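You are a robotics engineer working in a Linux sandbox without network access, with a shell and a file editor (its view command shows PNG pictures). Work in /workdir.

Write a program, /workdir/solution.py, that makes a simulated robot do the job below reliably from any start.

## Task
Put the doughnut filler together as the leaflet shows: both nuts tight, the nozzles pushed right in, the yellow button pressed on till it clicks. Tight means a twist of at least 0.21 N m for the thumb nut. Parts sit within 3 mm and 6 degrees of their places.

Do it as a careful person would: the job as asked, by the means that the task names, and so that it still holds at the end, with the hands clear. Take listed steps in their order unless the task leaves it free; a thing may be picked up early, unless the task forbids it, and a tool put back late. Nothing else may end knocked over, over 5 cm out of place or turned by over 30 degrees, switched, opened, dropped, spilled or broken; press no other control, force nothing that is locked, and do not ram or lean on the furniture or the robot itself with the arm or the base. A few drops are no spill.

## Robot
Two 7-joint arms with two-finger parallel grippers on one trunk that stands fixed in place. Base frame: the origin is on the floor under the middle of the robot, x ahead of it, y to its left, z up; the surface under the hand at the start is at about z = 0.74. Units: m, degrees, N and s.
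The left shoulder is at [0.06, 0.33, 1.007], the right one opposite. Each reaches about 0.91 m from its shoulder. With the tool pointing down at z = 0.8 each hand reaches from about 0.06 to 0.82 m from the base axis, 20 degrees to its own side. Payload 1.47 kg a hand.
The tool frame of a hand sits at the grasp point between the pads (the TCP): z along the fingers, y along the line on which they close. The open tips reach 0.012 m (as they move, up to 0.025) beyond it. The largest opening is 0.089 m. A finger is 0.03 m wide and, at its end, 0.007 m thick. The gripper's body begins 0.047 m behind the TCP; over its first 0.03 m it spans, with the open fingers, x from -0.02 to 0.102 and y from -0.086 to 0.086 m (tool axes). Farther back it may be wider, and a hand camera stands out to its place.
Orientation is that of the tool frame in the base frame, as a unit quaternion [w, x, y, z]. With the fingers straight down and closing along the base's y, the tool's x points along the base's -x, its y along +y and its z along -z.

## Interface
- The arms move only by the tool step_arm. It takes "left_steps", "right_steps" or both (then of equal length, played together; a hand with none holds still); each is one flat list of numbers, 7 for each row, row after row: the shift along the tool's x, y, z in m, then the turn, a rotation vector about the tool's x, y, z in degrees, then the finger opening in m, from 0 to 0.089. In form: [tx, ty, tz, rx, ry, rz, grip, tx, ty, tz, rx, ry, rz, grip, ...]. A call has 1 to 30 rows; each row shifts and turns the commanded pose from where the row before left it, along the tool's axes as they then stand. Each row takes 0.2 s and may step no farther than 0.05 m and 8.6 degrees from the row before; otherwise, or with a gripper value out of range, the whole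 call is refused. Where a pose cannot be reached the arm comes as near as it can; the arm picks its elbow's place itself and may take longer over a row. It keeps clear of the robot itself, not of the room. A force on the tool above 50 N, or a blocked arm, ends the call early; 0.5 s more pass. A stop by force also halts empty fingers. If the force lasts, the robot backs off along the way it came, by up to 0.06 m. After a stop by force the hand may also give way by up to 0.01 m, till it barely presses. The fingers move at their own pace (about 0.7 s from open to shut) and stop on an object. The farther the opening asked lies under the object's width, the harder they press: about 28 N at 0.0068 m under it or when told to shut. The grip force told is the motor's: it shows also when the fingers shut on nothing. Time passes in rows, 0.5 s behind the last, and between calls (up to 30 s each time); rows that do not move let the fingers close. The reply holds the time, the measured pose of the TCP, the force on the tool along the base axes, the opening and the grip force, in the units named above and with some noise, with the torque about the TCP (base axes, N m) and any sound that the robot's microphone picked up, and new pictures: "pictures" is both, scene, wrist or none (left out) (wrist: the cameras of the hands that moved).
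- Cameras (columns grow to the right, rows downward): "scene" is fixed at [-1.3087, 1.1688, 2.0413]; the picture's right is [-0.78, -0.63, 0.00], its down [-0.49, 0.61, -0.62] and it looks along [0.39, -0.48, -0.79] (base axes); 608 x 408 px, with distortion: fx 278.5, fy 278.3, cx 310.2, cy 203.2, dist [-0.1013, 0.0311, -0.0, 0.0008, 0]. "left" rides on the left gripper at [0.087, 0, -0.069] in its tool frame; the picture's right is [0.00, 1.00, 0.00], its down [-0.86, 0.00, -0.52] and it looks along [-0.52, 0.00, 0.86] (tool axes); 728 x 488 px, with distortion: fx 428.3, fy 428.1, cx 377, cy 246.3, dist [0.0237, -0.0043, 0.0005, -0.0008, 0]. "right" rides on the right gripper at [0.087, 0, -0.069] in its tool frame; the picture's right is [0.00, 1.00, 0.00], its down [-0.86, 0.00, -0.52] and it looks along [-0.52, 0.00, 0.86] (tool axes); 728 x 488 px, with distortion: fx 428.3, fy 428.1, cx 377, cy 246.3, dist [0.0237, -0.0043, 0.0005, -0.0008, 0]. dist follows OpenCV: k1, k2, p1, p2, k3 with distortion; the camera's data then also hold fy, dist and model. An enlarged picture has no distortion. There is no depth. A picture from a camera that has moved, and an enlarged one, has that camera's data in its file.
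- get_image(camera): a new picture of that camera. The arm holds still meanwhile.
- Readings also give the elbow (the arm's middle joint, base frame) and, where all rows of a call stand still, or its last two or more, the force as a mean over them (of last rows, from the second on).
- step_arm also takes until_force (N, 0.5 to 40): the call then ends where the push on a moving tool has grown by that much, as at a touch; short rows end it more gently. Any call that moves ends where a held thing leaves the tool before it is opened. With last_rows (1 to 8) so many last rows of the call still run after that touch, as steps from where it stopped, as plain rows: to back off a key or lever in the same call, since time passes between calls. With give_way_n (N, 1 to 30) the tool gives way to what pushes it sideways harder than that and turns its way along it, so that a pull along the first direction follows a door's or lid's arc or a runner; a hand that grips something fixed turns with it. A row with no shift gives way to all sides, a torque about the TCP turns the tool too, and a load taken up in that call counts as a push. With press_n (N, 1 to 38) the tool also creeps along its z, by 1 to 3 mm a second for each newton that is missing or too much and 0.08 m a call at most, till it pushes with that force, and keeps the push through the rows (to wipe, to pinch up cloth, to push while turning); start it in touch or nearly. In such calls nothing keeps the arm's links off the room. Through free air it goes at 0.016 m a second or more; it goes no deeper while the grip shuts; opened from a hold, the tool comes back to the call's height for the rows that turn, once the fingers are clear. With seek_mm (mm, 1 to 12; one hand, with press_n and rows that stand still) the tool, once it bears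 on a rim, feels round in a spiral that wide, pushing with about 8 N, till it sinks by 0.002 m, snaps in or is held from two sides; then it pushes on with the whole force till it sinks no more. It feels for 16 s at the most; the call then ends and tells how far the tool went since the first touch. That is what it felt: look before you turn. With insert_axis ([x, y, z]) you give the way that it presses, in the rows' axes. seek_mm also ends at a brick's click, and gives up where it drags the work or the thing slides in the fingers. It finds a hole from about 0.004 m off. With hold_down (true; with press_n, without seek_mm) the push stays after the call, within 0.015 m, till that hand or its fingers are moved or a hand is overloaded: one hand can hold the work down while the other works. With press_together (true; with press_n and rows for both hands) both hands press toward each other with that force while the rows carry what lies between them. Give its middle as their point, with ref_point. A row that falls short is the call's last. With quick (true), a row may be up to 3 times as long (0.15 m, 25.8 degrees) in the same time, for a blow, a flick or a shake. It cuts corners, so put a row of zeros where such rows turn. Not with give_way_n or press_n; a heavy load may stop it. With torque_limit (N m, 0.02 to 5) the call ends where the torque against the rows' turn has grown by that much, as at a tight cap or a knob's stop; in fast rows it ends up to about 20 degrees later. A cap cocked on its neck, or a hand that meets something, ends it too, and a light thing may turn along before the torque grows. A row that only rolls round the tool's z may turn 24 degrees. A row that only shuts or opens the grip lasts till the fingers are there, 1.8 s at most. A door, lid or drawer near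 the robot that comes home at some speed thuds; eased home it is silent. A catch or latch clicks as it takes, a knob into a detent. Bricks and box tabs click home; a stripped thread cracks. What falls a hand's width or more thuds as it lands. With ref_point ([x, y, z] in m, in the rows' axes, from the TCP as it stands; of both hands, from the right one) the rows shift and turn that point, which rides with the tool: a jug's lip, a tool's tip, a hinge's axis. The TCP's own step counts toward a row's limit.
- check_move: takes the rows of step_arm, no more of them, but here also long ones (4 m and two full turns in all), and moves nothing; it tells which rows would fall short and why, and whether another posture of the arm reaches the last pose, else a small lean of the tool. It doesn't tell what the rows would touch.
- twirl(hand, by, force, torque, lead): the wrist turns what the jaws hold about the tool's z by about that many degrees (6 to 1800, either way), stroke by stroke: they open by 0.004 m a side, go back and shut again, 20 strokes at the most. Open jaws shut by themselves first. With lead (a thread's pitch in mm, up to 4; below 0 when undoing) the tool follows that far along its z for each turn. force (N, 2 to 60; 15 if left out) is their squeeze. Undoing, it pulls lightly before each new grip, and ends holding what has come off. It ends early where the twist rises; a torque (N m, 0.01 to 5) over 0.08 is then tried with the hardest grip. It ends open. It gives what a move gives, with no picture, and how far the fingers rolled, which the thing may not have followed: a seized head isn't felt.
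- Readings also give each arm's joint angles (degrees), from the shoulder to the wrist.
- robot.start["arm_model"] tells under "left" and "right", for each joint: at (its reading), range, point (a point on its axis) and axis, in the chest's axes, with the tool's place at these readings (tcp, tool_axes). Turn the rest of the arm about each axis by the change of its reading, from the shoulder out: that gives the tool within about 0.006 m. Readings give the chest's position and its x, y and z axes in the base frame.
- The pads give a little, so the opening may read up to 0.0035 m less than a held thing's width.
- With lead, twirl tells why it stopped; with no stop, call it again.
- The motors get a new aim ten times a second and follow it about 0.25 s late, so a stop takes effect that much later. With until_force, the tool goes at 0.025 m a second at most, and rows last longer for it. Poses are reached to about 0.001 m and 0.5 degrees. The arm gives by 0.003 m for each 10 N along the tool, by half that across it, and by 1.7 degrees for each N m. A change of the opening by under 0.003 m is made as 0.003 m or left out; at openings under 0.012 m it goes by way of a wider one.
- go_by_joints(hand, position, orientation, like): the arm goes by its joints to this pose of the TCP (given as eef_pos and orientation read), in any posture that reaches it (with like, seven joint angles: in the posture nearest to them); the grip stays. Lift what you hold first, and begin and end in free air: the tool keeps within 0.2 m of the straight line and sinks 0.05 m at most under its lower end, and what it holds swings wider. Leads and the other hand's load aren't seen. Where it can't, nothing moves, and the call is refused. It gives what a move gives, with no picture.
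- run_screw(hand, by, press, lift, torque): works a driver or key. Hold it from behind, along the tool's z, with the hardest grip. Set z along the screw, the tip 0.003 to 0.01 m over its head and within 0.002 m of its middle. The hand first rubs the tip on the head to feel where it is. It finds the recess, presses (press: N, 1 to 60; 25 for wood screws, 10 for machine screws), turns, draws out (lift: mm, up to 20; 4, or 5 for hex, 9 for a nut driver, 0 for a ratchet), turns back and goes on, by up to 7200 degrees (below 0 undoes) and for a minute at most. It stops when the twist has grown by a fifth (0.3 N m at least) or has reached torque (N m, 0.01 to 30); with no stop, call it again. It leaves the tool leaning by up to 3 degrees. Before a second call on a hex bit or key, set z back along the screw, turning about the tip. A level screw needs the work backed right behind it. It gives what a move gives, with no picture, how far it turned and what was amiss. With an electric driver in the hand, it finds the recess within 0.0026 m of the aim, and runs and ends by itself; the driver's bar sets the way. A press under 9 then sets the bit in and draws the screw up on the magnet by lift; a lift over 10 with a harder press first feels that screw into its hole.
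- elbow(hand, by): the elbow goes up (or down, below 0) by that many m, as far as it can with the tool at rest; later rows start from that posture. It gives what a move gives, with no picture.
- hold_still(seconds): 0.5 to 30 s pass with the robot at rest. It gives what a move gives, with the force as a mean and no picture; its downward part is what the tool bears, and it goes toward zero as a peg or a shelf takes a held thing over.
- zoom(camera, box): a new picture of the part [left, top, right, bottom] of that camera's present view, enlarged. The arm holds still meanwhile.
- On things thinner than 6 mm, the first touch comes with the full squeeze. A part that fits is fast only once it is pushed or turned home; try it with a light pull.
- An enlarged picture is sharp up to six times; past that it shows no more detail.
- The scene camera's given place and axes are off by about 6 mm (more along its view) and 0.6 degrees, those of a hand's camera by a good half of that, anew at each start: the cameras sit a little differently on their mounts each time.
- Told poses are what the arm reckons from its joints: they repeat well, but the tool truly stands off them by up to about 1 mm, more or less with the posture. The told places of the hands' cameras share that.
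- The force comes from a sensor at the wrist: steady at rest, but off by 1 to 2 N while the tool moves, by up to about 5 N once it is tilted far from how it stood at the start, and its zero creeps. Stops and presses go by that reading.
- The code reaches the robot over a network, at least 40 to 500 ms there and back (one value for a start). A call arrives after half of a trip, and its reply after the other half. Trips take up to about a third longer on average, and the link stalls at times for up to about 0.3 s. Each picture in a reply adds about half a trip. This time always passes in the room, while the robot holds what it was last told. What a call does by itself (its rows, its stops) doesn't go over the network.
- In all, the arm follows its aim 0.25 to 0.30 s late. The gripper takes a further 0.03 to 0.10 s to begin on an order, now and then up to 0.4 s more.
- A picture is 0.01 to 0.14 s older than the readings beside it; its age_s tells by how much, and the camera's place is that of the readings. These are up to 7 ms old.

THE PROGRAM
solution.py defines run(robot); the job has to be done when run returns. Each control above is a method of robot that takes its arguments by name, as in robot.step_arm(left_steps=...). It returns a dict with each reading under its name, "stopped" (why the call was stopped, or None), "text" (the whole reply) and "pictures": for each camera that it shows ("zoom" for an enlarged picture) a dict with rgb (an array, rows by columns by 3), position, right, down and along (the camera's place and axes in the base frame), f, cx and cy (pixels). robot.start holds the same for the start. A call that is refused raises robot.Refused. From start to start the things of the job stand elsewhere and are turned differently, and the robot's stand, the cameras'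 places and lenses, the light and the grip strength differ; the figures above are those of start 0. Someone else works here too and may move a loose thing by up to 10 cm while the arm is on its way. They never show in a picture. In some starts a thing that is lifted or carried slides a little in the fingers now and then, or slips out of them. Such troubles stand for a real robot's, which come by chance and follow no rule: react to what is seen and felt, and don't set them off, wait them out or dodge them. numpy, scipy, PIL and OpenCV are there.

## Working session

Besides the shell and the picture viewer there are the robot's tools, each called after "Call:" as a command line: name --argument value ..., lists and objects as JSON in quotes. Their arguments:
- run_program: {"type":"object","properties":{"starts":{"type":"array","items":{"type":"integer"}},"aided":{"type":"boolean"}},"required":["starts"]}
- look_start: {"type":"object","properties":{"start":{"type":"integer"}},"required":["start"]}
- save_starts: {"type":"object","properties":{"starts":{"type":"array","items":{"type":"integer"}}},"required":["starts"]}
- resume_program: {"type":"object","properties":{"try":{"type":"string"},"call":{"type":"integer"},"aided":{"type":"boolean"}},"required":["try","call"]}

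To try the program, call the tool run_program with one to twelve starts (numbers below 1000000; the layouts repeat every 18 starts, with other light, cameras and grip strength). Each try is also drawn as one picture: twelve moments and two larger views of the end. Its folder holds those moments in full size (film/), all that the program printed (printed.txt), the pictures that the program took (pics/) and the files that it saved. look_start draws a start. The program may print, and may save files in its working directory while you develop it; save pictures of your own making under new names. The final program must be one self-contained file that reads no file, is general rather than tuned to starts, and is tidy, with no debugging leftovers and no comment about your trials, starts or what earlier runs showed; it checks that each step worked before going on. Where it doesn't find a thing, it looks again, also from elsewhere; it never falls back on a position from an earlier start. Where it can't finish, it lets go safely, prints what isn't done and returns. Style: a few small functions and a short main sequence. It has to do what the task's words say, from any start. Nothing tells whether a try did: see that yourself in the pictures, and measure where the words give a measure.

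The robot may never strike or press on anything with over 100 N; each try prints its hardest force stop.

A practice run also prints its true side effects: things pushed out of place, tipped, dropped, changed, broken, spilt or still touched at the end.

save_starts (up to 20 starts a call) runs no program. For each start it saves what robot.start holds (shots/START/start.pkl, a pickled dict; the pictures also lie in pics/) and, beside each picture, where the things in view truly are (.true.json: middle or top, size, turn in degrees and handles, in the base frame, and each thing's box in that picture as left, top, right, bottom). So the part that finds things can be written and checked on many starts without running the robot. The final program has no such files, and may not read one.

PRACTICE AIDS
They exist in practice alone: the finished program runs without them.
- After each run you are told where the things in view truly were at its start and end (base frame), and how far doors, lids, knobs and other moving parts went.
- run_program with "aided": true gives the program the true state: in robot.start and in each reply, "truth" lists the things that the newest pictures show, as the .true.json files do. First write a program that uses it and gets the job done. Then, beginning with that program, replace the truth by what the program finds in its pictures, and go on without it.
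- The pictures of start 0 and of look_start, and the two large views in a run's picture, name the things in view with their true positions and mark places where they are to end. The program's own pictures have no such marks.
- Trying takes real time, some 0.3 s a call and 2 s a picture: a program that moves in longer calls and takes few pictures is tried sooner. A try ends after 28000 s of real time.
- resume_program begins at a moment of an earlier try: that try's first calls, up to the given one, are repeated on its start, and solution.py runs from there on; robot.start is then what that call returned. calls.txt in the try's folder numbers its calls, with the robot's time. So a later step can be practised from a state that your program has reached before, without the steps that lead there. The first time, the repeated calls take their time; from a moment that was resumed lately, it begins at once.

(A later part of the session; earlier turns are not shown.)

```bash
cd /workdir; python3 - <<'E'
import json,pickle
for s in range(18):
    st=pickle.load(open(f'shots/{s}/start.pkl','rb'))
    print('START',s, 'L',st['left_eef_pos'],'R',st['right_eef_pos'])
    seen=set()
    for c in ['scene','right','left']:
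        d=json.load(open(f'shots/{s}/pics/000_{c}.true.json'))
        for t in d['things']:
            k=(t['name'],str(t.get('centre')))
            if k in seen: continue
            seen.add(k)
            if t['name'] in('doughnut filler base','drying board','pump block','head plate','custard hopper') or t['name'] not in ['drip pan','pump block','green sleeve','gasket','head plate','custard hopper','hopper lid','plunger','filling nozzle','thumb nut','plunger button','red valve']:
                print('   ',{k:v for k,v in t.items() if k not in('box','tilt')})
E
```

```text
START 0 L [0.4625, -0.0015, 1.1002] R [0.4257, -0.4386, 1.0508]
    {'name': 'doughnut filler base', 'centre': [0.385, -0.032, 0.804], 'size': [0.22, 0.16, 0.127], 'yaw': -142.0, 'foot_top_z': [0.74, 0.867]}
    {'name': 'pump block', 'centre': [0.5, 0.26, 0.783], 'size': [0.184, 0.056, 0.042], 'yaw': -92.0, 'foot_top_z': [0.762, 0.804]}
    {'name': 'head plate', 'centre': [0.404, 0.263, 0.782], 'size': [0.184, 0.056, 0.024], 'yaw': -92.0, 'foot_top_z': [0.77, 0.794]}
    {'name': 'custard hopper', 'centre': [0.499, -0.414, 0.817], 'size': [0.096, 0.094, 0.146], 'yaw': -94.0, 'foot_top_z': [0.744, 0.89]}
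    {'name': 'drying board', 'centre': [0.399, -0.337, 0.751], 'size': [0.25, 0.33, 0.022], 'yaw': -94.0, 'foot_top_z': [0.74, 0.762]}
    {'name': 'drying board', 'centre': [0.44, 0.262, 0.761], 'size': [0.25, 0.33, 0.042], 'yaw': -92.0, 'foot_top_z': [0.74, 0.782]}
START 1 L [0.4627, -0.0055, 1.0278] R [0.3834, -0.4322, 1.1059]
    {'name': 'doughnut filler base', 'centre': [0.376, -0.289, 0.804], 'size': [0.22, 0.16, 0.127], 'yaw': 179.0, 'foot_top_z': [0.74, 0.867]}
    {'name': 'pump block', 'centre': [0.497, -0.01, 0.783], 'size': [0.184, 0.056, 0.042], 'yaw': -85.0, 'foot_top_z': [0.762, 0.804]}
    {'name': 'head plate', 'centre': [0.401, -0.018, 0.782], 'size': [0.184, 0.056, 0.024], 'yaw': -85.0, 'foot_top_z': [0.77, 0.794]}
    {'name': 'custard hopper', 'centre': [0.53, -0.668, 0.817], 'size': [0.096, 0.094, 0.146], 'yaw': -102.0, 'foot_top_z': [0.744, 0.89]}
    {'name': 'drying board', 'centre': [0.437, -0.015, 0.761], 'size': [0.25, 0.33, 0.042], 'yaw': -85.0, 'foot_top_z': [0.74, 0.782]}
START 2 L [0.4552, 0.0831, 0.9976] R [0.4757, -0.4656, 1.0712]
    {'name': 'doughnut filler base', 'centre': [0.41, -0.022, 0.804], 'size': [0.22, 0.16, 0.127], 'yaw': -108.0, 'foot_top_z': [0.74, 0.867]}
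    {'name': 'pump block', 'centre': [0.472, 0.281, 0.783], 'size': [0.184, 0.056, 0.042], 'yaw': -89.0, 'foot_top_z': [0.762, 0.804]}
    {'name': 'head plate', 'centre': [0.376, 0.278, 0.782], 'size': [0.184, 0.056, 0.024], 'yaw': -89.0, 'foot_top_z': [0.77, 0.794]}
    {'name': 'custard hopper', 'centre': [0.495, -0.389, 0.817], 'size': [0.096, 0.094, 0.146], 'yaw': -92.0, 'foot_top_z': [0.744, 0.89]}
    {'name': 'drying board', 'centre': [0.412, 0.279, 0.761], 'size': [0.25, 0.33, 0.042], 'yaw': -89.0, 'foot_top_z': [0.74, 0.782]}
    {'name': 'leaflet', 'centre': [0.737, 0.223, 0.873], 'size': [0.42, 0.193, 0.265], 'yaw': -84.0, 'foot_top_z': [0.74, 1.005]}
START 3 L [0.4626, -0.0112, 1.0266] R [0.4023, -0.3811, 1.0337]
    {'name': 'doughnut filler base', 'centre': [0.597, -0.125, 0.804], 'size': [0.22, 0.16, 0.127], 'yaw': -179.0, 'foot_top_z': [0.74, 0.867]}
    {'name': 'pump block', 'centre': [0.653, 0.125, 0.783], 'size': [0.184, 0.056, 0.042], 'yaw': -84.0, 'foot_top_z': [0.762, 0.804]}
    {'name': 'head plate', 'centre': [0.558, 0.114, 0.782], 'size': [0.184, 0.056, 0.024], 'yaw': -84.0, 'foot_top_z': [0.77, 0.794]}
    {'name': 'custard hopper', 'centre': [0.689, -0.474, 0.817], 'size': [0.096, 0.094, 0.146], 'yaw': -88.0, 'foot_top_z': [0.744, 0.89]}
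    {'name': 'drying board', 'centre': [0.593, 0.118, 0.761], 'size': [0.25, 0.33, 0.042], 'yaw': -84.0, 'foot_top_z': [0.74, 0.782]}
START 4 L [0.3069, 0.442, 1.0149] R [0.3891, 0.0453, 1.0976]
    {'name': 'doughnut filler base', 'centre': [0.606, 0.436, 0.804], 'size': [0.22, 0.16, 0.127], 'yaw': 15.0, 'foot_top_z': [0.74, 0.867]}
    {'name': 'pump block', 'centre': [0.718, 0.713, 0.783], 'size': [0.184, 0.056, 0.042], 'yaw': -94.0, 'foot_top_z': [0.762, 0.804]}
    {'name': 'head plate', 'centre': [0.623, 0.72, 0.782], 'size': [0.184, 0.056, 0.024], 'yaw': -94.0, 'foot_top_z': [0.77, 0.794]}
    {'name': 'custard hopper', 'centre': [0.727, 0.045, 0.817], 'size': [0.096, 0.094, 0.146], 'yaw': -99.0, 'foot_top_z': [0.744, 0.89]}
    {'name': 'drying board', 'centre': [0.634, 0.13, 0.751], 'size': [0.25, 0.33, 0.022], 'yaw': -99.0, 'foot_top_z': [0.74, 0.762]}
START 5 L [0.4493, 0.2099, 1.0792] R [0.4131, -0.2092, 1.0795]
    {'name': 'doughnut filler base', 'centre': [0.695, 0.076, 0.804], 'size': [0.22, 0.16, 0.127], 'yaw': -104.0, 'foot_top_z': [0.74, 0.867]}
    {'name': 'pump block', 'centre': [0.748, 0.362, 0.783], 'size': [0.184, 0.056, 0.042], 'yaw': -93.0, 'foot_top_z': [0.762, 0.804]}
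    {'name': 'head plate', 'centre': [0.653, 0.367, 0.782], 'size': [0.184, 0.056, 0.024], 'yaw': -93.0, 'foot_top_z': [0.77, 0.794]}
    {'name': 'custard hopper', 'centre': [0.784, -0.307, 0.817], 'size': [0.096, 0.094, 0.146], 'yaw': -91.0, 'foot_top_z': [0.744, 0.89]}
    {'name': 'drying board', 'centre': [0.68, -0.236, 0.751], 'size': [0.25, 0.33, 0.022], 'yaw': -91.0, 'foot_top_z': [0.74, 0.762]}
START 6 L [0.4627, -0.0097, 1.0297] R [0.3597, -0.4481, 1.0846]
    {'name': 'doughnut filler base', 'centre': [0.39, -0.078, 0.804], 'size': [0.22, 0.16, 0.127], 'yaw': -175.0, 'foot_top_z': [0.74, 0.867]}
    {'name': 'pump block', 'centre': [0.538, 0.215, 0.783], 'size': [0.184, 0.056, 0.042], 'yaw': -79.0, 'foot_top_z': [0.762, 0.804]}
    {'name': 'head plate', 'centre': [0.444, 0.196, 0.782], 'size': [0.184, 0.056, 0.024], 'yaw': -79.0, 'foot_top_z': [0.77, 0.794]}
    {'name': 'custard hopper', 'centre': [0.54, -0.475, 0.817], 'size': [0.096, 0.094, 0.146], 'yaw': -96.0, 'foot_top_z': [0.744, 0.89]}
    {'name': 'drying board', 'centre': [0.443, -0.394, 0.751], 'size': [0.25, 0.33, 0.022], 'yaw': -96.0, 'foot_top_z': [0.74, 0.762]}
START 7 L [0.4596, 0.6562, 1.0149] R [0.3924, -0.2449, 1.0663]
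    {'name': 'doughnut filler base', 'centre': [0.688, 0.062, 0.804], 'size': [0.22, 0.16, 0.127], 'yaw': -119.0, 'foot_top_z': [0.74, 0.867]}
    {'name': 'pump block', 'centre': [0.768, 0.364, 0.783], 'size': [0.184, 0.056, 0.042], 'yaw': -89.0, 'foot_top_z': [0.762, 0.804]}
    {'name': 'head plate', 'centre': [0.672, 0.362, 0.782], 'size': [0.184, 0.056, 0.024], 'yaw': -89.0, 'foot_top_z': [0.77, 0.794]}
    {'name': 'custard hopper', 'centre': [0.8, -0.297, 0.817], 'size': [0.096, 0.094, 0.146], 'yaw': -86.0, 'foot_top_z': [0.744, 0.89]}
    {'name': 'checked napkin', 'centre': [0.642, 0.633, 0.758], 'corners': [[0.533, 0.575, 0.741], [0.691, 0.527, 0.741], [0.722, 0.707, 0.741], [0.531, 0.681, 0.741]], 'top_z': 0.794, 'own_corners': [[0.718, 0.696, 0.741], [0.647, 0.64, 0.741], [0.691, 0.527, 0.741], [0.531, 0.681, 0.741]], 'lies_open': 0.29}
START 8 L [0.4441, 0.1297, 1.0179] R [0.3466, -0.6098, 1.101]
    {'name': 'doughnut filler base', 'centre': [0.644, 0.091, 0.804], 'size': [0.22, 0.16, 0.127], 'yaw': -48.0, 'foot_top_z': [0.74, 0.867]}
    {'name': 'pump block', 'centre': [0.752, 0.368, 0.783], 'size': [0.184, 0.056, 0.042], 'yaw': -90.0, 'foot_top_z': [0.762, 0.804]}
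    {'name': 'head plate', 'centre': [0.656, 0.368, 0.782], 'size': [0.184, 0.056, 0.024], 'yaw': -90.0, 'foot_top_z': [0.77, 0.794]}
    {'name': 'custard hopper', 'centre': [0.786, -0.419, 0.781], 'size': [0.096, 0.094, 0.146], 'yaw': -124.0, 'foot_top_z': [0.693, 0.869]}
    {'name': 'drying board', 'centre': [0.692, 0.368, 0.761], 'size': [0.25, 0.33, 0.042], 'yaw': -90.0, 'foot_top_z': [0.74, 0.782]}
START 9 L [0.4232, 0.3254, 1.043] R [0.4579, -0.0655, 1.0099]
    {'name': 'doughnut filler base', 'centre': [0.536, 0.288, 0.804], 'size': [0.22, 0.16, 0.127], 'yaw': -155.0, 'foot_top_z': [0.74, 0.867]}
    {'name': 'pump block', 'centre': [0.634, 0.569, 0.783], 'size': [0.184, 0.056, 0.042], 'yaw': -91.0, 'foot_top_z': [0.762, 0.804]}
    {'name': 'head plate', 'centre': [0.538, 0.571, 0.782], 'size': [0.184, 0.056, 0.024], 'yaw': -91.0, 'foot_top_z': [0.77, 0.794]}
    {'name': 'custard hopper', 'centre': [0.681, -0.118, 0.817], 'size': [0.096, 0.094, 0.146], 'yaw': -91.0, 'foot_top_z': [0.744, 0.89]}
    {'name': 'drying board', 'centre': [0.577, -0.047, 0.751], 'size': [0.25, 0.33, 0.022], 'yaw': -91.0, 'foot_top_z': [0.74, 0.762]}
START 10 L [0.3867, 0.0604, 1.0673] R [0.3768, -0.2681, 1.0654]
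    {'name': 'doughnut filler base', 'centre': [0.636, -0.009, 0.804], 'size': [0.22, 0.16, 0.127], 'yaw': -79.0, 'foot_top_z': [0.74, 0.867]}
    {'name': 'pump block', 'centre': [0.724, 0.277, 0.783], 'size': [0.184, 0.056, 0.042], 'yaw': -91.0, 'foot_top_z': [0.762, 0.804]}
    {'name': 'head plate', 'centre': [0.628, 0.278, 0.782], 'size': [0.184, 0.056, 0.024], 'yaw': -91.0, 'foot_top_z': [0.77, 0.794]}
    {'name': 'custard hopper', 'centre': [0.747, -0.452, 0.813], 'size': [0.096, 0.094, 0.146], 'yaw': 91.0, 'foot_top_z': [0.74, 0.886]}
    {'name': 'drying board', 'centre': [0.689, -0.315, 0.751], 'size': [0.25, 0.33, 0.022], 'yaw': -77.0, 'foot_top_z': [0.74, 0.762]}
START 11 L [0.3832, 0.082, 1.0854] R [0.4305, -0.3219, 1.0381]
    {'name': 'doughnut filler base', 'centre': [0.399, 0.001, 0.804], 'size': [0.22, 0.16, 0.127], 'yaw': 3.0, 'foot_top_z': [0.74, 0.867]}
    {'name': 'pump block', 'centre': [0.537, 0.262, 0.783], 'size': [0.184, 0.056, 0.042], 'yaw': -84.0, 'foot_top_z': [0.762, 0.804]}
    {'name': 'head plate', 'centre': [0.442, 0.251, 0.782], 'size': [0.184, 0.056, 0.024], 'yaw': -84.0, 'foot_top_z': [0.77, 0.794]}
    {'name': 'custard hopper', 'centre': [0.539, -0.386, 0.817], 'size': [0.096, 0.094, 0.146], 'yaw': -97.0, 'foot_top_z': [0.744, 0.89]}
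    {'name': 'drying board', 'centre': [0.444, -0.303, 0.751], 'size': [0.25, 0.33, 0.022], 'yaw': -97.0, 'foot_top_z': [0.74, 0.762]}
    {'name': 'drying board', 'centre': [0.478, 0.255, 0.761], 'size': [0.25, 0.33, 0.042], 'yaw': -84.0, 'foot_top_z': [0.74, 0.782]}
START 12 L [0.488, 0.217, 1.0021] R [0.4128, -0.2093, 1.0866]
    {'name': 'doughnut filler base', 'centre': [0.547, 0.076, 0.804], 'size': [0.22, 0.16, 0.127], 'yaw': -115.0, 'foot_top_z': [0.74, 0.867]}
    {'name': 'pump block', 'centre': [0.669, 0.369, 0.783], 'size': [0.184, 0.056, 0.042], 'yaw': -89.0, 'foot_top_z': [0.762, 0.804]}
    {'name': 'head plate', 'centre': [0.573, 0.368, 0.782], 'size': [0.184, 0.056, 0.024], 'yaw': -89.0, 'foot_top_z': [0.77, 0.794]}
    {'name': 'custard hopper', 'centre': [0.697, -0.332, 0.817], 'size': [0.096, 0.094, 0.146], 'yaw': -94.0, 'foot_top_z': [0.744, 0.89]}
    {'name': 'drying board', 'centre': [0.609, 0.368, 0.761], 'size': [0.25, 0.33, 0.042], 'yaw': -89.0, 'foot_top_z': [0.74, 0.782]}
START 13 L [0.5288, 0.0734, 1.1043] R [0.3897, -0.2494, 1.1048]
    {'name': 'doughnut filler base', 'centre': [0.451, -0.006, 0.804], 'size': [0.22, 0.16, 0.127], 'yaw': -89.0, 'foot_top_z': [0.74, 0.867]}
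    {'name': 'pump block', 'centre': [0.56, 0.329, 0.783], 'size': [0.184, 0.056, 0.042], 'yaw': -91.0, 'foot_top_z': [0.762, 0.804]}
    {'name': 'head plate', 'centre': [0.464, 0.331, 0.782], 'size': [0.184, 0.056, 0.024], 'yaw': -91.0, 'foot_top_z': [0.77, 0.794]}
    {'name': 'custard hopper', 'centre': [0.519, -0.37, 0.817], 'size': [0.096, 0.094, 0.146], 'yaw': -91.0, 'foot_top_z': [0.744, 0.89]}
    {'name': 'drying board', 'centre': [0.415, -0.298, 0.751], 'size': [0.25, 0.33, 0.022], 'yaw': -91.0, 'foot_top_z': [0.74, 0.762]}
    {'name': 'drying board', 'centre': [0.5, 0.33, 0.761], 'size': [0.25, 0.33, 0.042], 'yaw': -91.0, 'foot_top_z': [0.74, 0.782]}
START 14 L [0.384, 0.0772, 1.088] R [0.4045, -0.2878, 1.1064]
    {'name': 'doughnut filler base', 'centre': [0.545, 0.025, 0.804], 'size': [0.22, 0.16, 0.127], 'yaw': -29.0, 'foot_top_z': [0.74, 0.867]}
    {'name': 'pump block', 'centre': [0.624, 0.312, 0.783], 'size': [0.184, 0.056, 0.042], 'yaw': -93.0, 'foot_top_z': [0.762, 0.804]}
    {'name': 'head plate', 'centre': [0.528, 0.317, 0.782], 'size': [0.184, 0.056, 0.024], 'yaw': -93.0, 'foot_top_z': [0.77, 0.794]}
    {'name': 'custard hopper', 'centre': [0.657, -0.461, 0.781], 'size': [0.096, 0.094, 0.146], 'yaw': 177.0, 'foot_top_z': [0.693, 0.869]}
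    {'name': 'drying board', 'centre': [0.539, -0.26, 0.751], 'size': [0.25, 0.33, 0.022], 'yaw': -89.0, 'foot_top_z': [0.74, 0.762]}
START 15 L [0.3826, 0.0835, 1.0804] R [0.3978, -0.3481, 1.0461]
    {'name': 'doughnut filler base', 'centre': [0.558, -0.036, 0.804], 'size': [0.22, 0.16, 0.127], 'yaw': -144.0, 'foot_top_z': [0.74, 0.867]}
    {'name': 'pump block', 'centre': [0.643, 0.267, 0.783], 'size': [0.184, 0.056, 0.042], 'yaw': -82.0, 'foot_top_z': [0.762, 0.804]}
    {'name': 'head plate', 'centre': [0.548, 0.253, 0.782], 'size': [0.184, 0.056, 0.024], 'yaw': -82.0, 'foot_top_z': [0.77, 0.794]}
    {'name': 'custard hopper', 'centre': [0.668, -0.391, 0.817], 'size': [0.096, 0.094, 0.146], 'yaw': -90.0, 'foot_top_z': [0.744, 0.89]}
    {'name': 'drying board', 'centre': [0.563, -0.32, 0.751], 'size': [0.25, 0.33, 0.022], 'yaw': -90.0, 'foot_top_z': [0.74, 0.762]}
START 16 L [0.3738, 0.4403, 1.0869] R [0.3887, 0.0461, 1.0636]
    {'name': 'doughnut filler base', 'centre': [0.529, 0.379, 0.804], 'size': [0.22, 0.16, 0.127], 'yaw': 40.0, 'foot_top_z': [0.74, 0.867]}
    {'name': 'pump block', 'centre': [0.603, 0.661, 0.783], 'size': [0.184, 0.056, 0.042], 'yaw': -91.0, 'foot_top_z': [0.762, 0.804]}
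    {'name': 'head plate', 'centre': [0.507, 0.662, 0.782], 'size': [0.184, 0.056, 0.024], 'yaw': -91.0, 'foot_top_z': [0.77, 0.794]}
    {'name': 'custard hopper', 'centre': [0.596, -0.013, 0.817], 'size': [0.096, 0.094, 0.146], 'yaw': -85.0, 'foot_top_z': [0.744, 0.89]}
    {'name': 'drying board', 'centre': [0.486, 0.048, 0.751], 'size': [0.25, 0.33, 0.022], 'yaw': -85.0, 'foot_top_z': [0.74, 0.762]}
START 17 L [0.4105, 0.2137, 1.048] R [0.4365, -0.1559, 1.06]
    {'name': 'doughnut filler base', 'centre': [0.53, 0.169, 0.804], 'size': [0.22, 0.16, 0.127], 'yaw': -3.0, 'foot_top_z': [0.74, 0.867]}
    {'name': 'pump block', 'centre': [0.606, 0.42, 0.783], 'size': [0.184, 0.056, 0.042], 'yaw': -89.0, 'foot_top_z': [0.762, 0.804]}
    {'name': 'head plate', 'centre': [0.51, 0.419, 0.782], 'size': [0.184, 0.056, 0.024], 'yaw': -89.0, 'foot_top_z': [0.77, 0.794]}
    {'name': 'custard hopper', 'centre': [0.638, -0.249, 0.817], 'size': [0.096, 0.094, 0.146], 'yaw': -89.0, 'foot_top_z': [0.744, 0.89]}
    {'name': 'drying board', 'centre': [0.532, -0.181, 0.751], 'size': [0.25, 0.33, 0.022], 'yaw': -89.0, 'foot_top_z': [0.74, 0.762]}
```

View /workdir/dev/ov0.png

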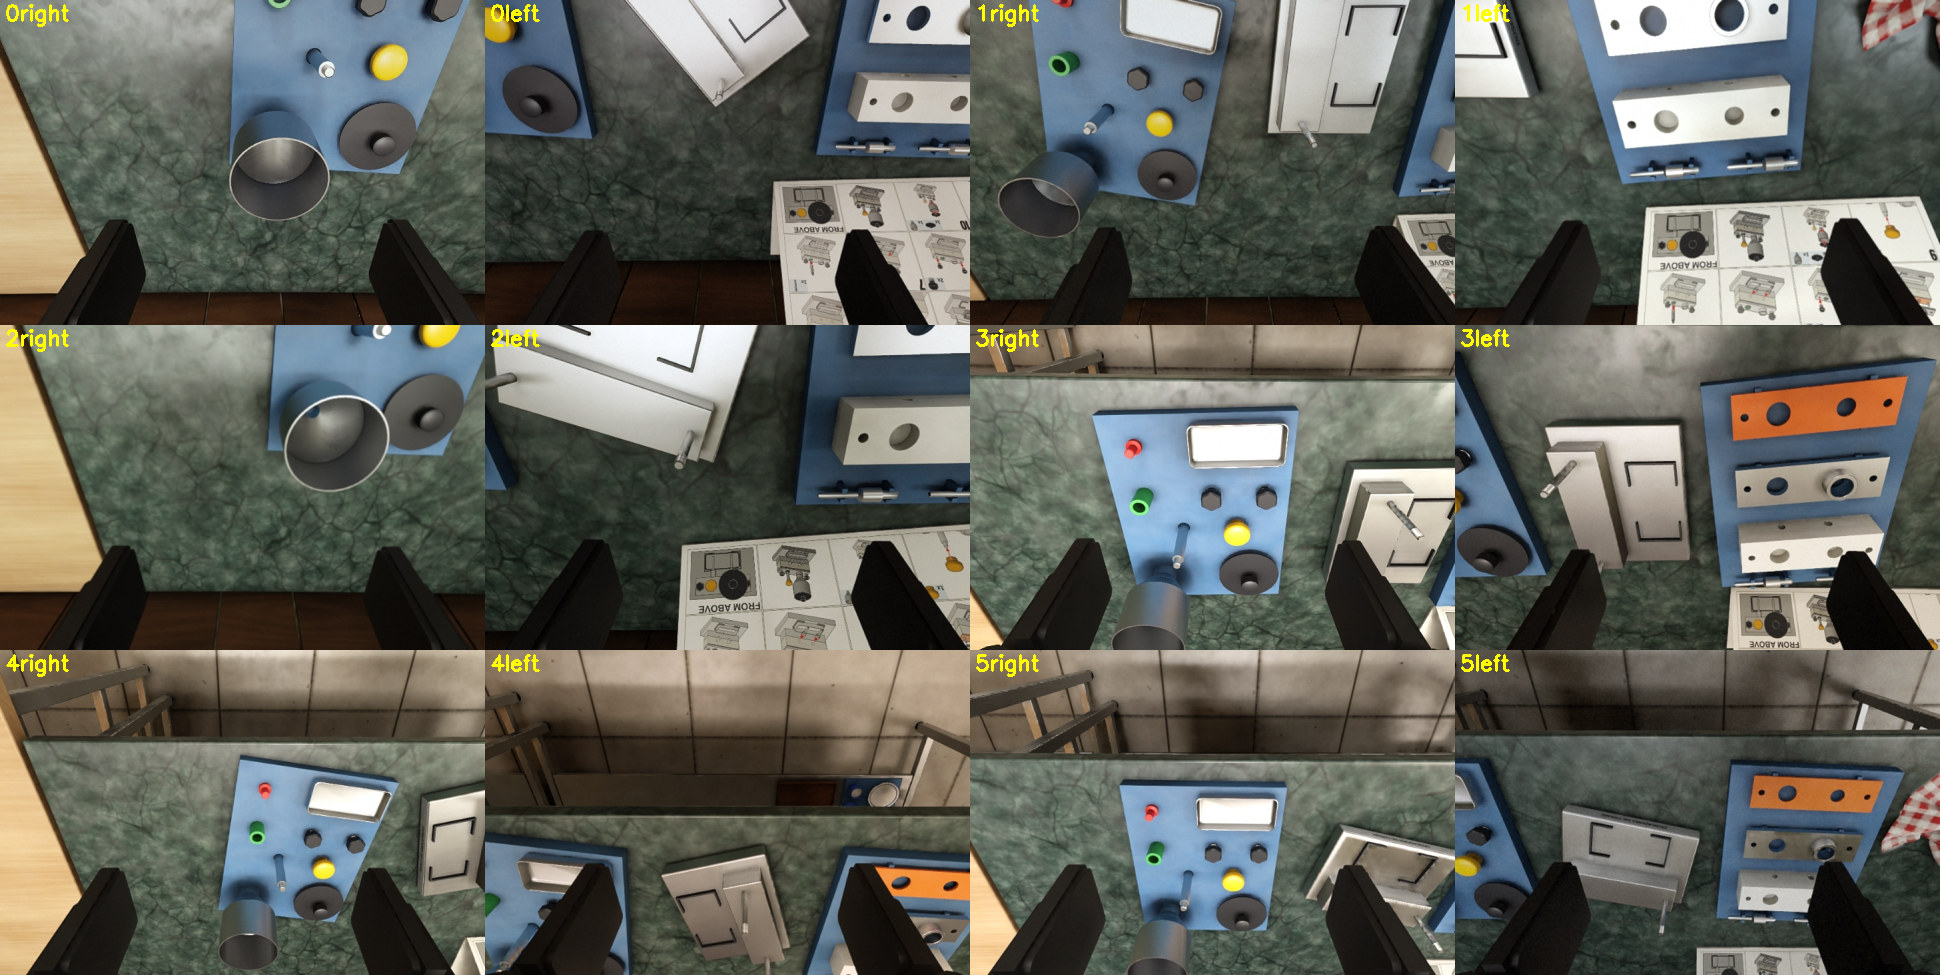

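View /workdir/dev/ov1.png

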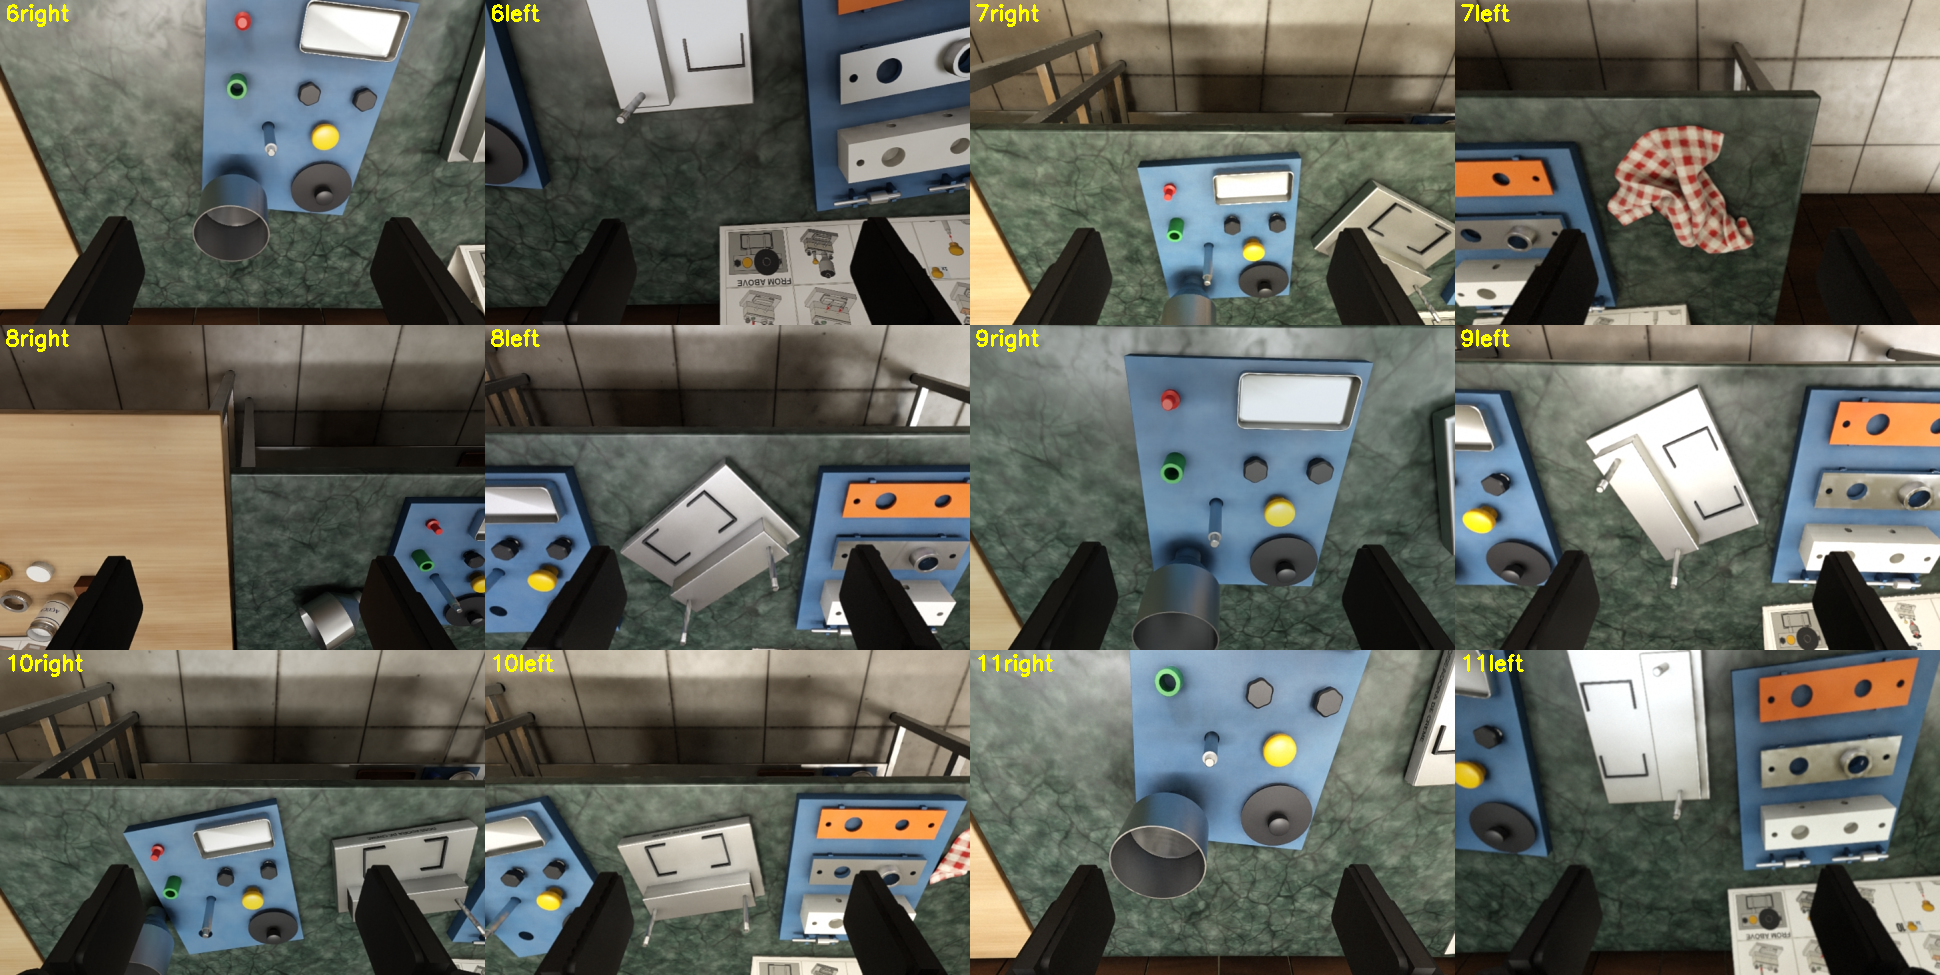

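View /workdir/dev/ov2.png

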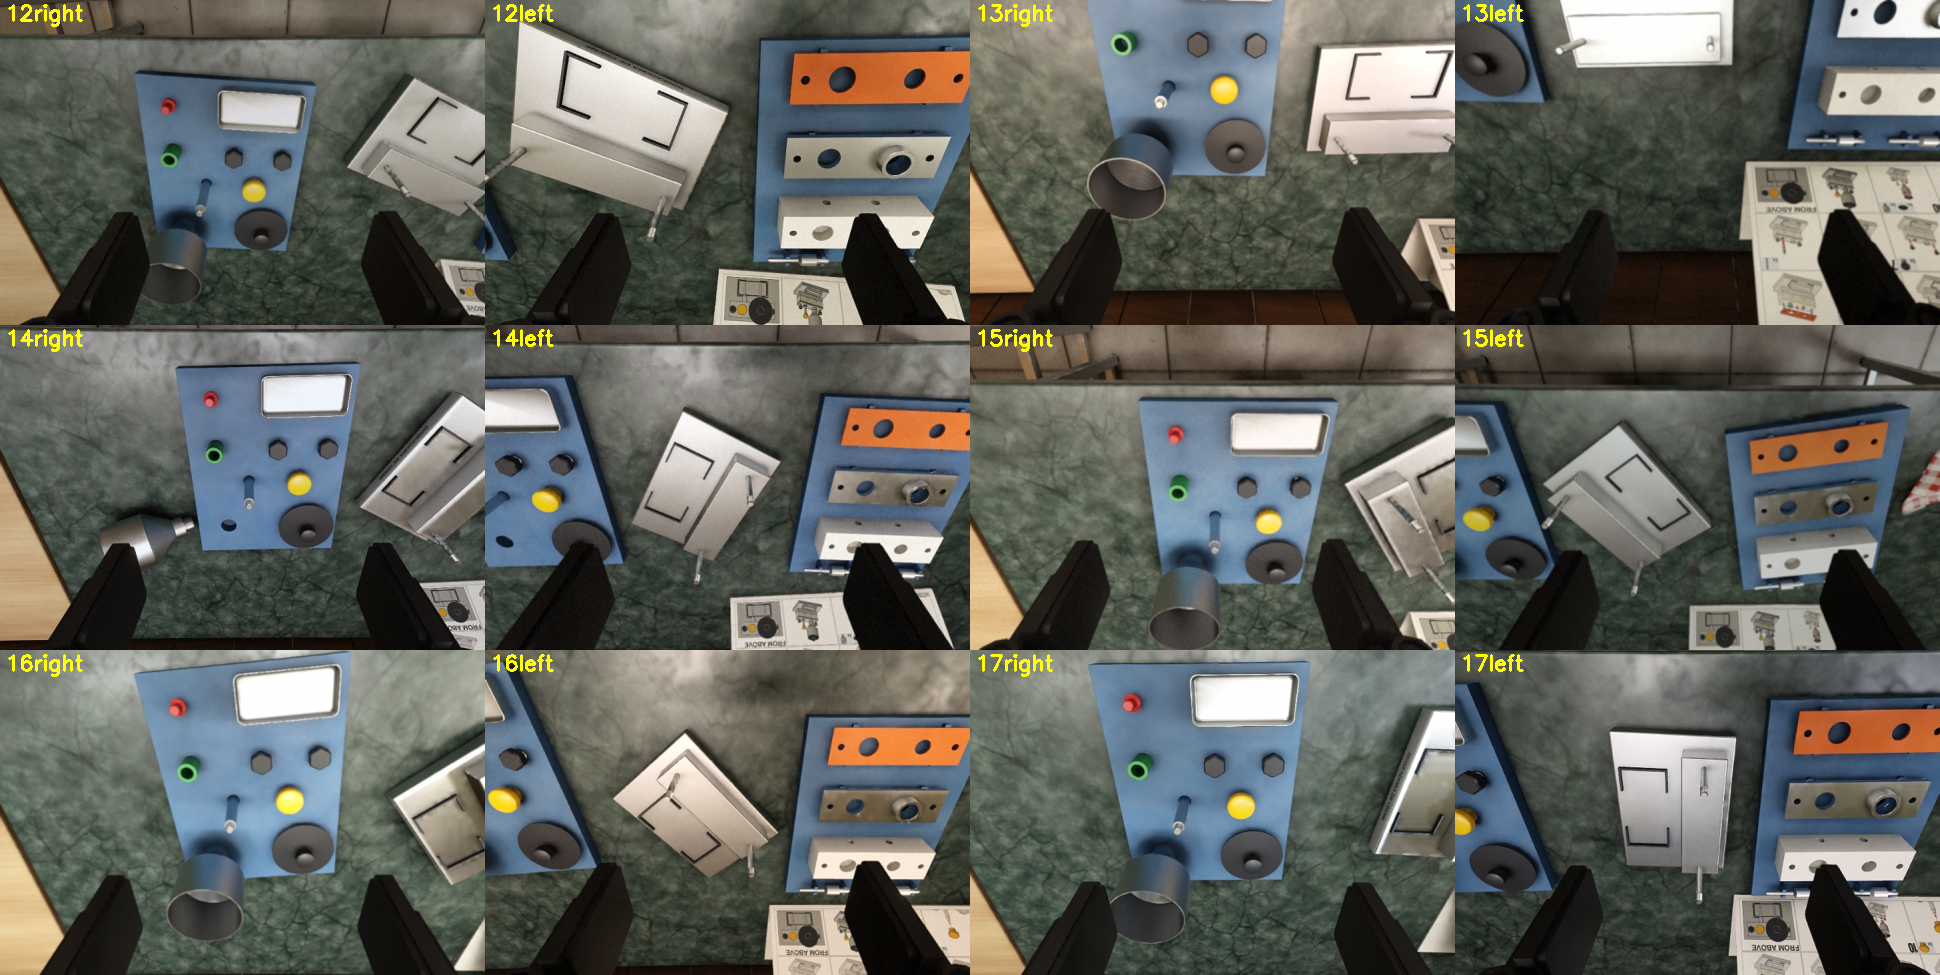

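```bash
cd /workdir; cat > dev/lib0.py <<'E'
import numpy as np, cv2
from scipy.spatial.transform import Rotation as Rot

def quat_R(q): return Rot.from_quat([q[1],q[2],q[3],q[0]]).as_matrix()
def R_quat(R):
    q=Rot.from_matrix(R).as_quat(); return [q[3],q[0],q[1],q[2]]
DOWN=np.diag([-1.,1.,-1.])
def Rz(a): return Rot.from_euler('z',a,degrees=True).as_matrix()
def Ry(a): return Rot.from_euler('y',a,degrees=True).as_matrix()
def Rx(a): return Rot.from_euler('x',a,degrees=True).as_matrix()
class Arm:
    def __init__(s,robot,hand):
        s.robot,s.hand=robot,hand; s.take(robot.start); s.grip=0.089
    def take(s,r):
        s.r=r; s.p=np.array(r[s.hand+'_eef_pos']); s.R=quat_R(r[s.hand+'_orientation'])
        s.F=np.array(r[s.hand+'_ft_force']); s.M=np.array(r[s.hand+'_moment']); s.w=r[s.hand+'_width']; s.q=r[s.hand+'_joint angles']
    def rows(s,p,R,grip,step=0.045,turn=8.0,p0=None,R0=None):
        p0=s.p if p0 is None else p0; R0=s.R if R0 is None else R0
        rv=Rot.from_matrix(R0.T@R).as_rotvec(degrees=True)
        n=int(max(1,np.ceil(np.linalg.norm(p-p0)/step),np.ceil(np.linalg.norm(rv)/turn)))
        out=[];Rc=R0
        for i in range(n):
            out.append(list(Rc.T@(p-p0)/n)+list(rv/n)+[grip]); Rc=Rc@Rot.from_rotvec(rv/n,degrees=True).as_matrix()
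        return out
    def play(s,rows,**kw):
        for i in range(0,len(rows),30):
            r=s.robot.step_arm(**{s.hand+'_steps':[float(x) for row in rows[i:i+30] for x in row]},**kw); s.take(r)
            if r['stopped']: print('stopped',r['stopped']); break
        return r
    def move(s,p,R=None,grip=None,step=0.045,turn=8.0,**kw):
        p=np.array(p,float); R=s.R if R is None else R
        if grip is not None: s.grip=grip
        r=s.play(s.rows(p,R,s.grip,step,turn),**kw)
        print(s.hand,'err mm',np.round((s.p-p)*1000,1),'deg',np.round(Rot.from_matrix(R.T@s.R).as_rotvec(degrees=True),1),'q',s.q,'F',s.F)
        return r
E
cat dev/lib0.py > solution.py; cat >> solution.py <<'E'
def run(robot):
    L=Arm(robot,'left'); Rr=Arm(robot,'right')
    L.move([0.50,0.22,1.02],Ry(-35)@DOWN)
    r=robot.get_image(camera='left'); print(r['text'])
    L.move([0.48,0.22,1.08],Ry(-12)@DOWN)
    r=robot.get_image(camera='left')
    L.move([0.52,0.22,1.10],Ry(-15)@DOWN)
    r=robot.get_image(camera='left')
    r=robot.zoom(camera='left',box=[100,0,400,200]); print(r['text']); print({k:(v if k!='rgb' else v.shape) for k,v in r['pictures']['zoom'].items()})
E
```

```text
(no output)
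```

Call:
run_program --starts '[2]'

```text
start 2: the program ran to its end; ended at 5 s after 7 calls; force stops 0; side effects: none; picture: runs/003_start2/film.png
truly, at the start (base frame, m): doughnut filler base middle [0.41, -0.022, 0.804], turned -108.0 degrees; drip pan middle [0.265, -0.262, 0.772], turned -92.0 degrees; pump block middle [0.472, 0.281, 0.783], turned -89.0 degrees; green sleeve middle [0.339, -0.394, 0.778], turned -92.0 degrees; gasket middle [0.284, 0.276, 0.771], turned -89.0 degrees; head plate middle [0.376, 0.278, 0.782], turned -89.0 degrees; custard hopper middle [0.495, -0.389, 0.817], turned -92.0 degrees; hopper lid middle [0.499, -0.249, 0.78], turned -92.0 degrees; plunger middle [0.401, -0.346, 0.792], turned -92.0 degrees; filling nozzle middle [0.55, 0.352, 0.779], turned 1.0 degrees; filling nozzle middle [0.553, 0.224, 0.779], turned 1.0 degrees; thumb nut middle [0.344, -0.224, 0.77], turned -92.0 degrees; thumb nut middle [0.342, -0.299, 0.77], turned -92.0 degrees; plunger button middle [0.401, -0.266, 0.776], turned -92.0 degrees; drying board middle [0.412, 0.279, 0.761], turned -89.0 degrees; leaflet middle [0.737, 0.223, 0.873], turned -84.0 degrees
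truly, at the end (base frame, m): doughnut filler base middle [0.41, -0.022, 0.804], turned -108.0 degrees; drip pan middle [0.265, -0.262, 0.772], turned -92.0 degrees; pump block middle [0.472, 0.281, 0.783], turned -89.0 degrees; green sleeve middle [0.339, -0.394, 0.778], turned -92.0 degrees; gasket middle [0.284, 0.276, 0.771], turned -89.0 degrees; custard hopper middle [0.495, -0.389, 0.817], turned -92.0 degrees; hopper lid middle [0.499, -0.249, 0.78], turned -92.0 degrees; plunger middle [0.401, -0.346, 0.792], turned -92.0 degrees; filling nozzle middle [0.55, 0.352, 0.779], turned 1.0 degrees; filling nozzle middle [0.553, 0.224, 0.779], turned 1.0 degrees; thumb nut middle [0.344, -0.224, 0.77], turned -92.0 degrees; thumb nut middle [0.342, -0.299, 0.77], turned -92.0 degrees; plunger button middle [0.401, -0.266, 0.776], turned -92.0 degrees; leaflet middle [0.737, 0.223, 0.873], turned -84.0 degrees; drying board middle [0.392, -0.316, 0.751], turned -92.0 degrees; drying board middle [0.412, 0.279, 0.761], turned -89.0 degrees
left err mm [ 0.  -0.1  0.2] deg [-0.1 -0.   0.1] q [17.7, -25.4, -1.7, 146.1, -22.0, 27.0, -147.3] F [-0.5  0.6  0.3]
taken
left err mm [-0.4  0.4 -0.3] deg [ 0.2 -0.3 -0. ] q [25.0, -18.6, -7.5, 120.5, -6.4, 66.2, -160.4] F [ 0.1  0.1 -0.1]
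left err mm [0.5 0.1 0.1] deg [-0.1  0.5  0.1] q [24.7, -12.4, -8.4, 112.3, -6.5, 66.1, -161.9] F [-0.4  0.3  0.1]
2.44 times; it has an f, cx and cy of its own
{'position': array([0.4188, 0.2205, 1.146 ]), 'right': array([3.0e-04, 1.0e+00, 1.4e-03]), 'down': array([ 0.7002, -0.0013,  0.7139]), 'along': array([ 7.139e-01,  7.000e-04, -7.002e-01]), 'f': 1045.1, 'cx': 670.3, 'cy': 597.2, 'age_s': 0.049, 'rgb': (485, 728, 3)}
```

```bash
cd /workdir; ls -R runs/003_start2; cat runs/003_start2/calls.txt
```

```text
runs/003_start2:
calls.txt
film
film.png
pics
printed.txt
solution.py

runs/003_start2/film:
00_0s.png
01_0s.png
02_0s.png
03_0s.png
04_0s.png
05_0s.png
06_5s.png
07_5s.png
08_5s.png
09_5s.png
10_5s.png
11_5s.png

runs/003_start2/pics:
000_left.json
000_left.png
000_right.json
000_right.png
000_scene.json
000_scene.png
002_left.json
002_left.png
004_left.json
004_left.png
006_left.json
006_left.png
007_zoom.json
007_zoom.png
1 1.6 s step_arm
2 1.8 s get_image
3 3.1 s step_arm
4 3.2 s get_image
5 4.3 s step_arm
6 4.4 s get_image
7 4.5 s zoom
```

View /workdir/runs/003_start2/film.png

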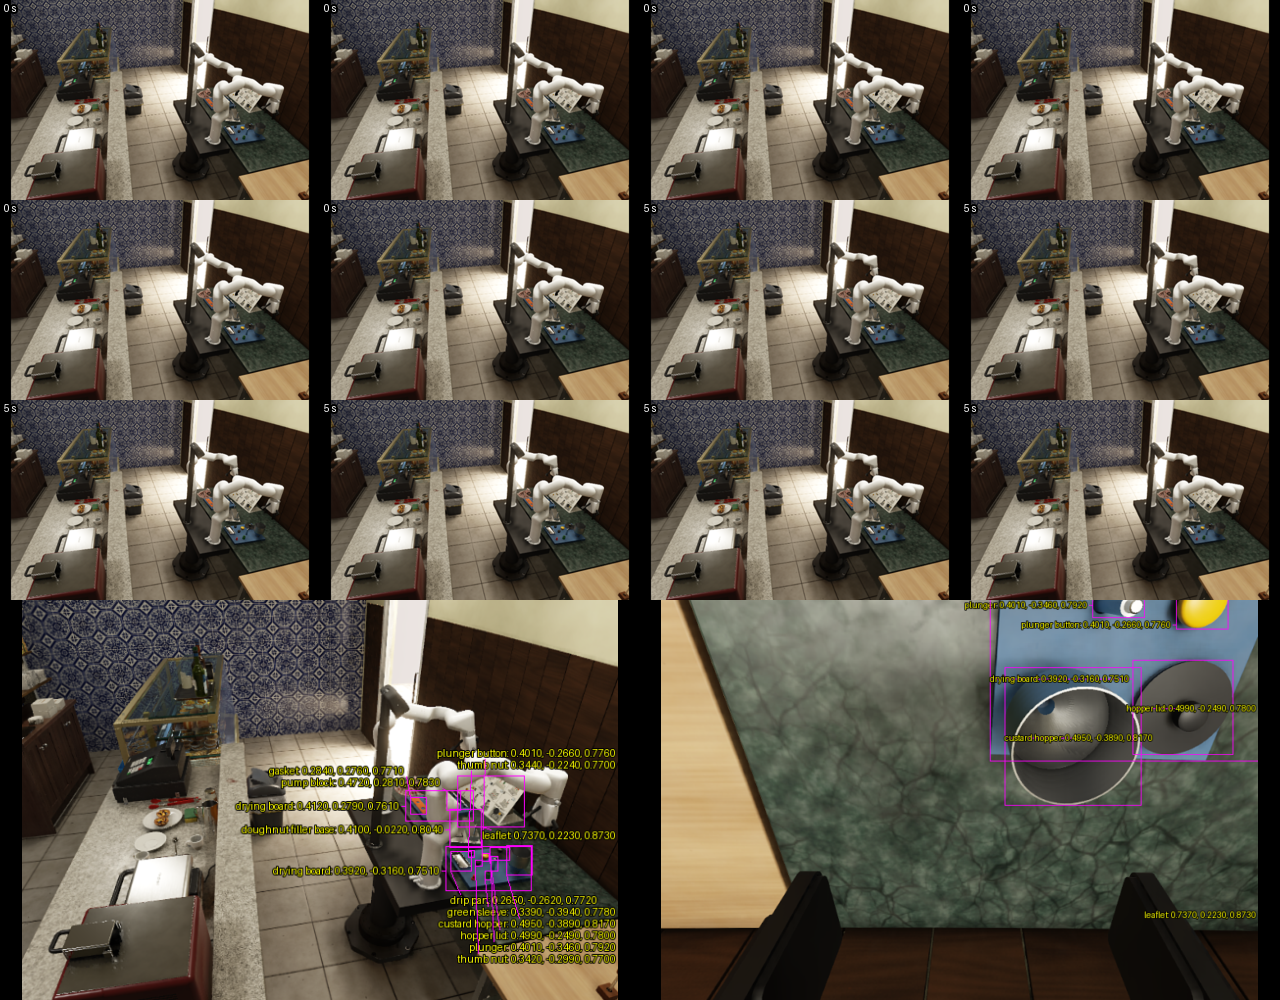

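```bash
cd /workdir; python3 - <<'E'
import cv2,numpy as np
ims=[cv2.imread(f'runs/003_start2/pics/{n}.png')[::-1,::-1] for n in ['002_left','004_left','006_left','007_zoom']]
ims=[cv2.resize(i,(728,488)) for i in ims]
cv2.imwrite('dev/a.png',np.vstack([np.hstack(ims[:2]),np.hstack(ims[2:])]))
E
```

```text
(no output)
```

View /workdir/dev/a.png

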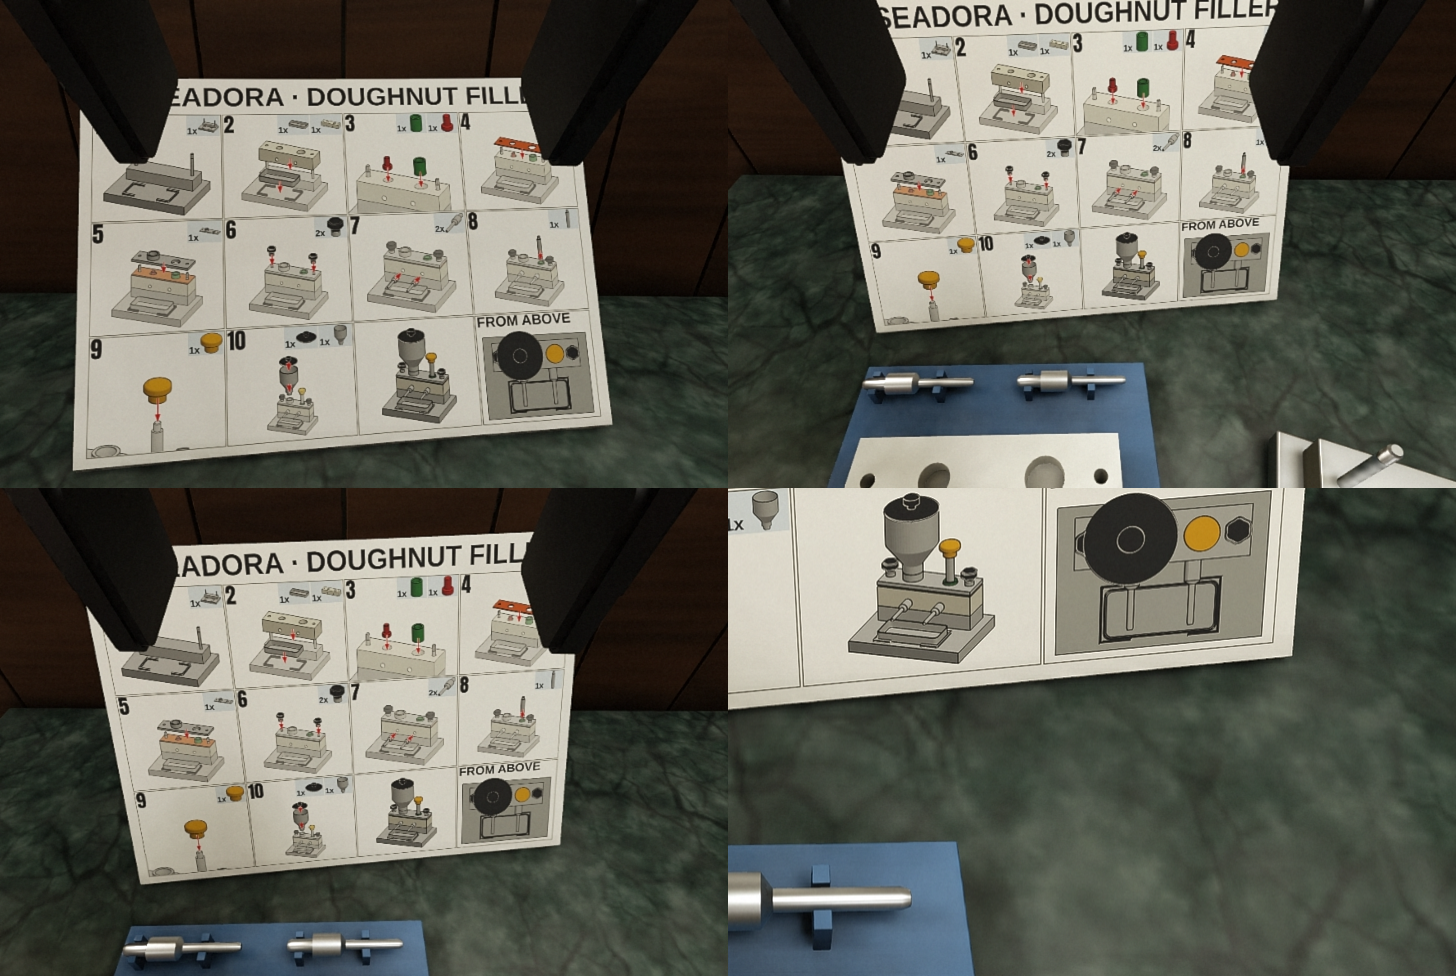

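```bash
cd /workdir; cat dev/lib0.py > solution.py; cat >> solution.py <<'E'
def proj(pic,P):
    d=np.array(P)-pic['position']; z=d@pic['along']
    return np.array([pic['cx']+pic['f']*(d@pic['right'])/z, pic['cy']+pic['f']*(d@pic['down'])/z])
def run(robot):
    L=Arm(robot,'left'); Rr=Arm(robot,'right')
    L.move([0.50,0.22,1.02],Ry(-35)@DOWN)
    pic0=robot.get_image(camera='left')['pictures']['left']
    # panel centres (upright picture) -> rays -> leaflet plane
    cs=[(155,168),(285,165),(405,163),(520,160),(155,280),(290,272),(410,266),(530,262),(155,395),(292,385),(418,377),(542,368)]
    n=Rz(6)@np.array([-0.265,0,0.193]); c=np.array([0.737,0.223,0.873])
    Ps=[]
    for u,v in cs:
        u,v=727-u,487-v
        d=pic0['along']+pic0['right']*(u-pic0['cx'])/pic0['f']+pic0['down']*(v-pic0['cy'])/pic0['f']
        Ps.append(pic0['position']+d*((c-pic0['position'])@n)/(d@n))
    L.move([0.50,0.22,1.07],Ry(-35)@DOWN)
    pic=robot.get_image(camera='left')['pictures']['left']
    for P in Ps:
        u,v=proj(pic,P)
        robot.zoom(camera='left',box=[int(max(0,u-85)),int(max(0,v-60)),int(u+85),int(v+60)])
E
```

```text
(no output)
```

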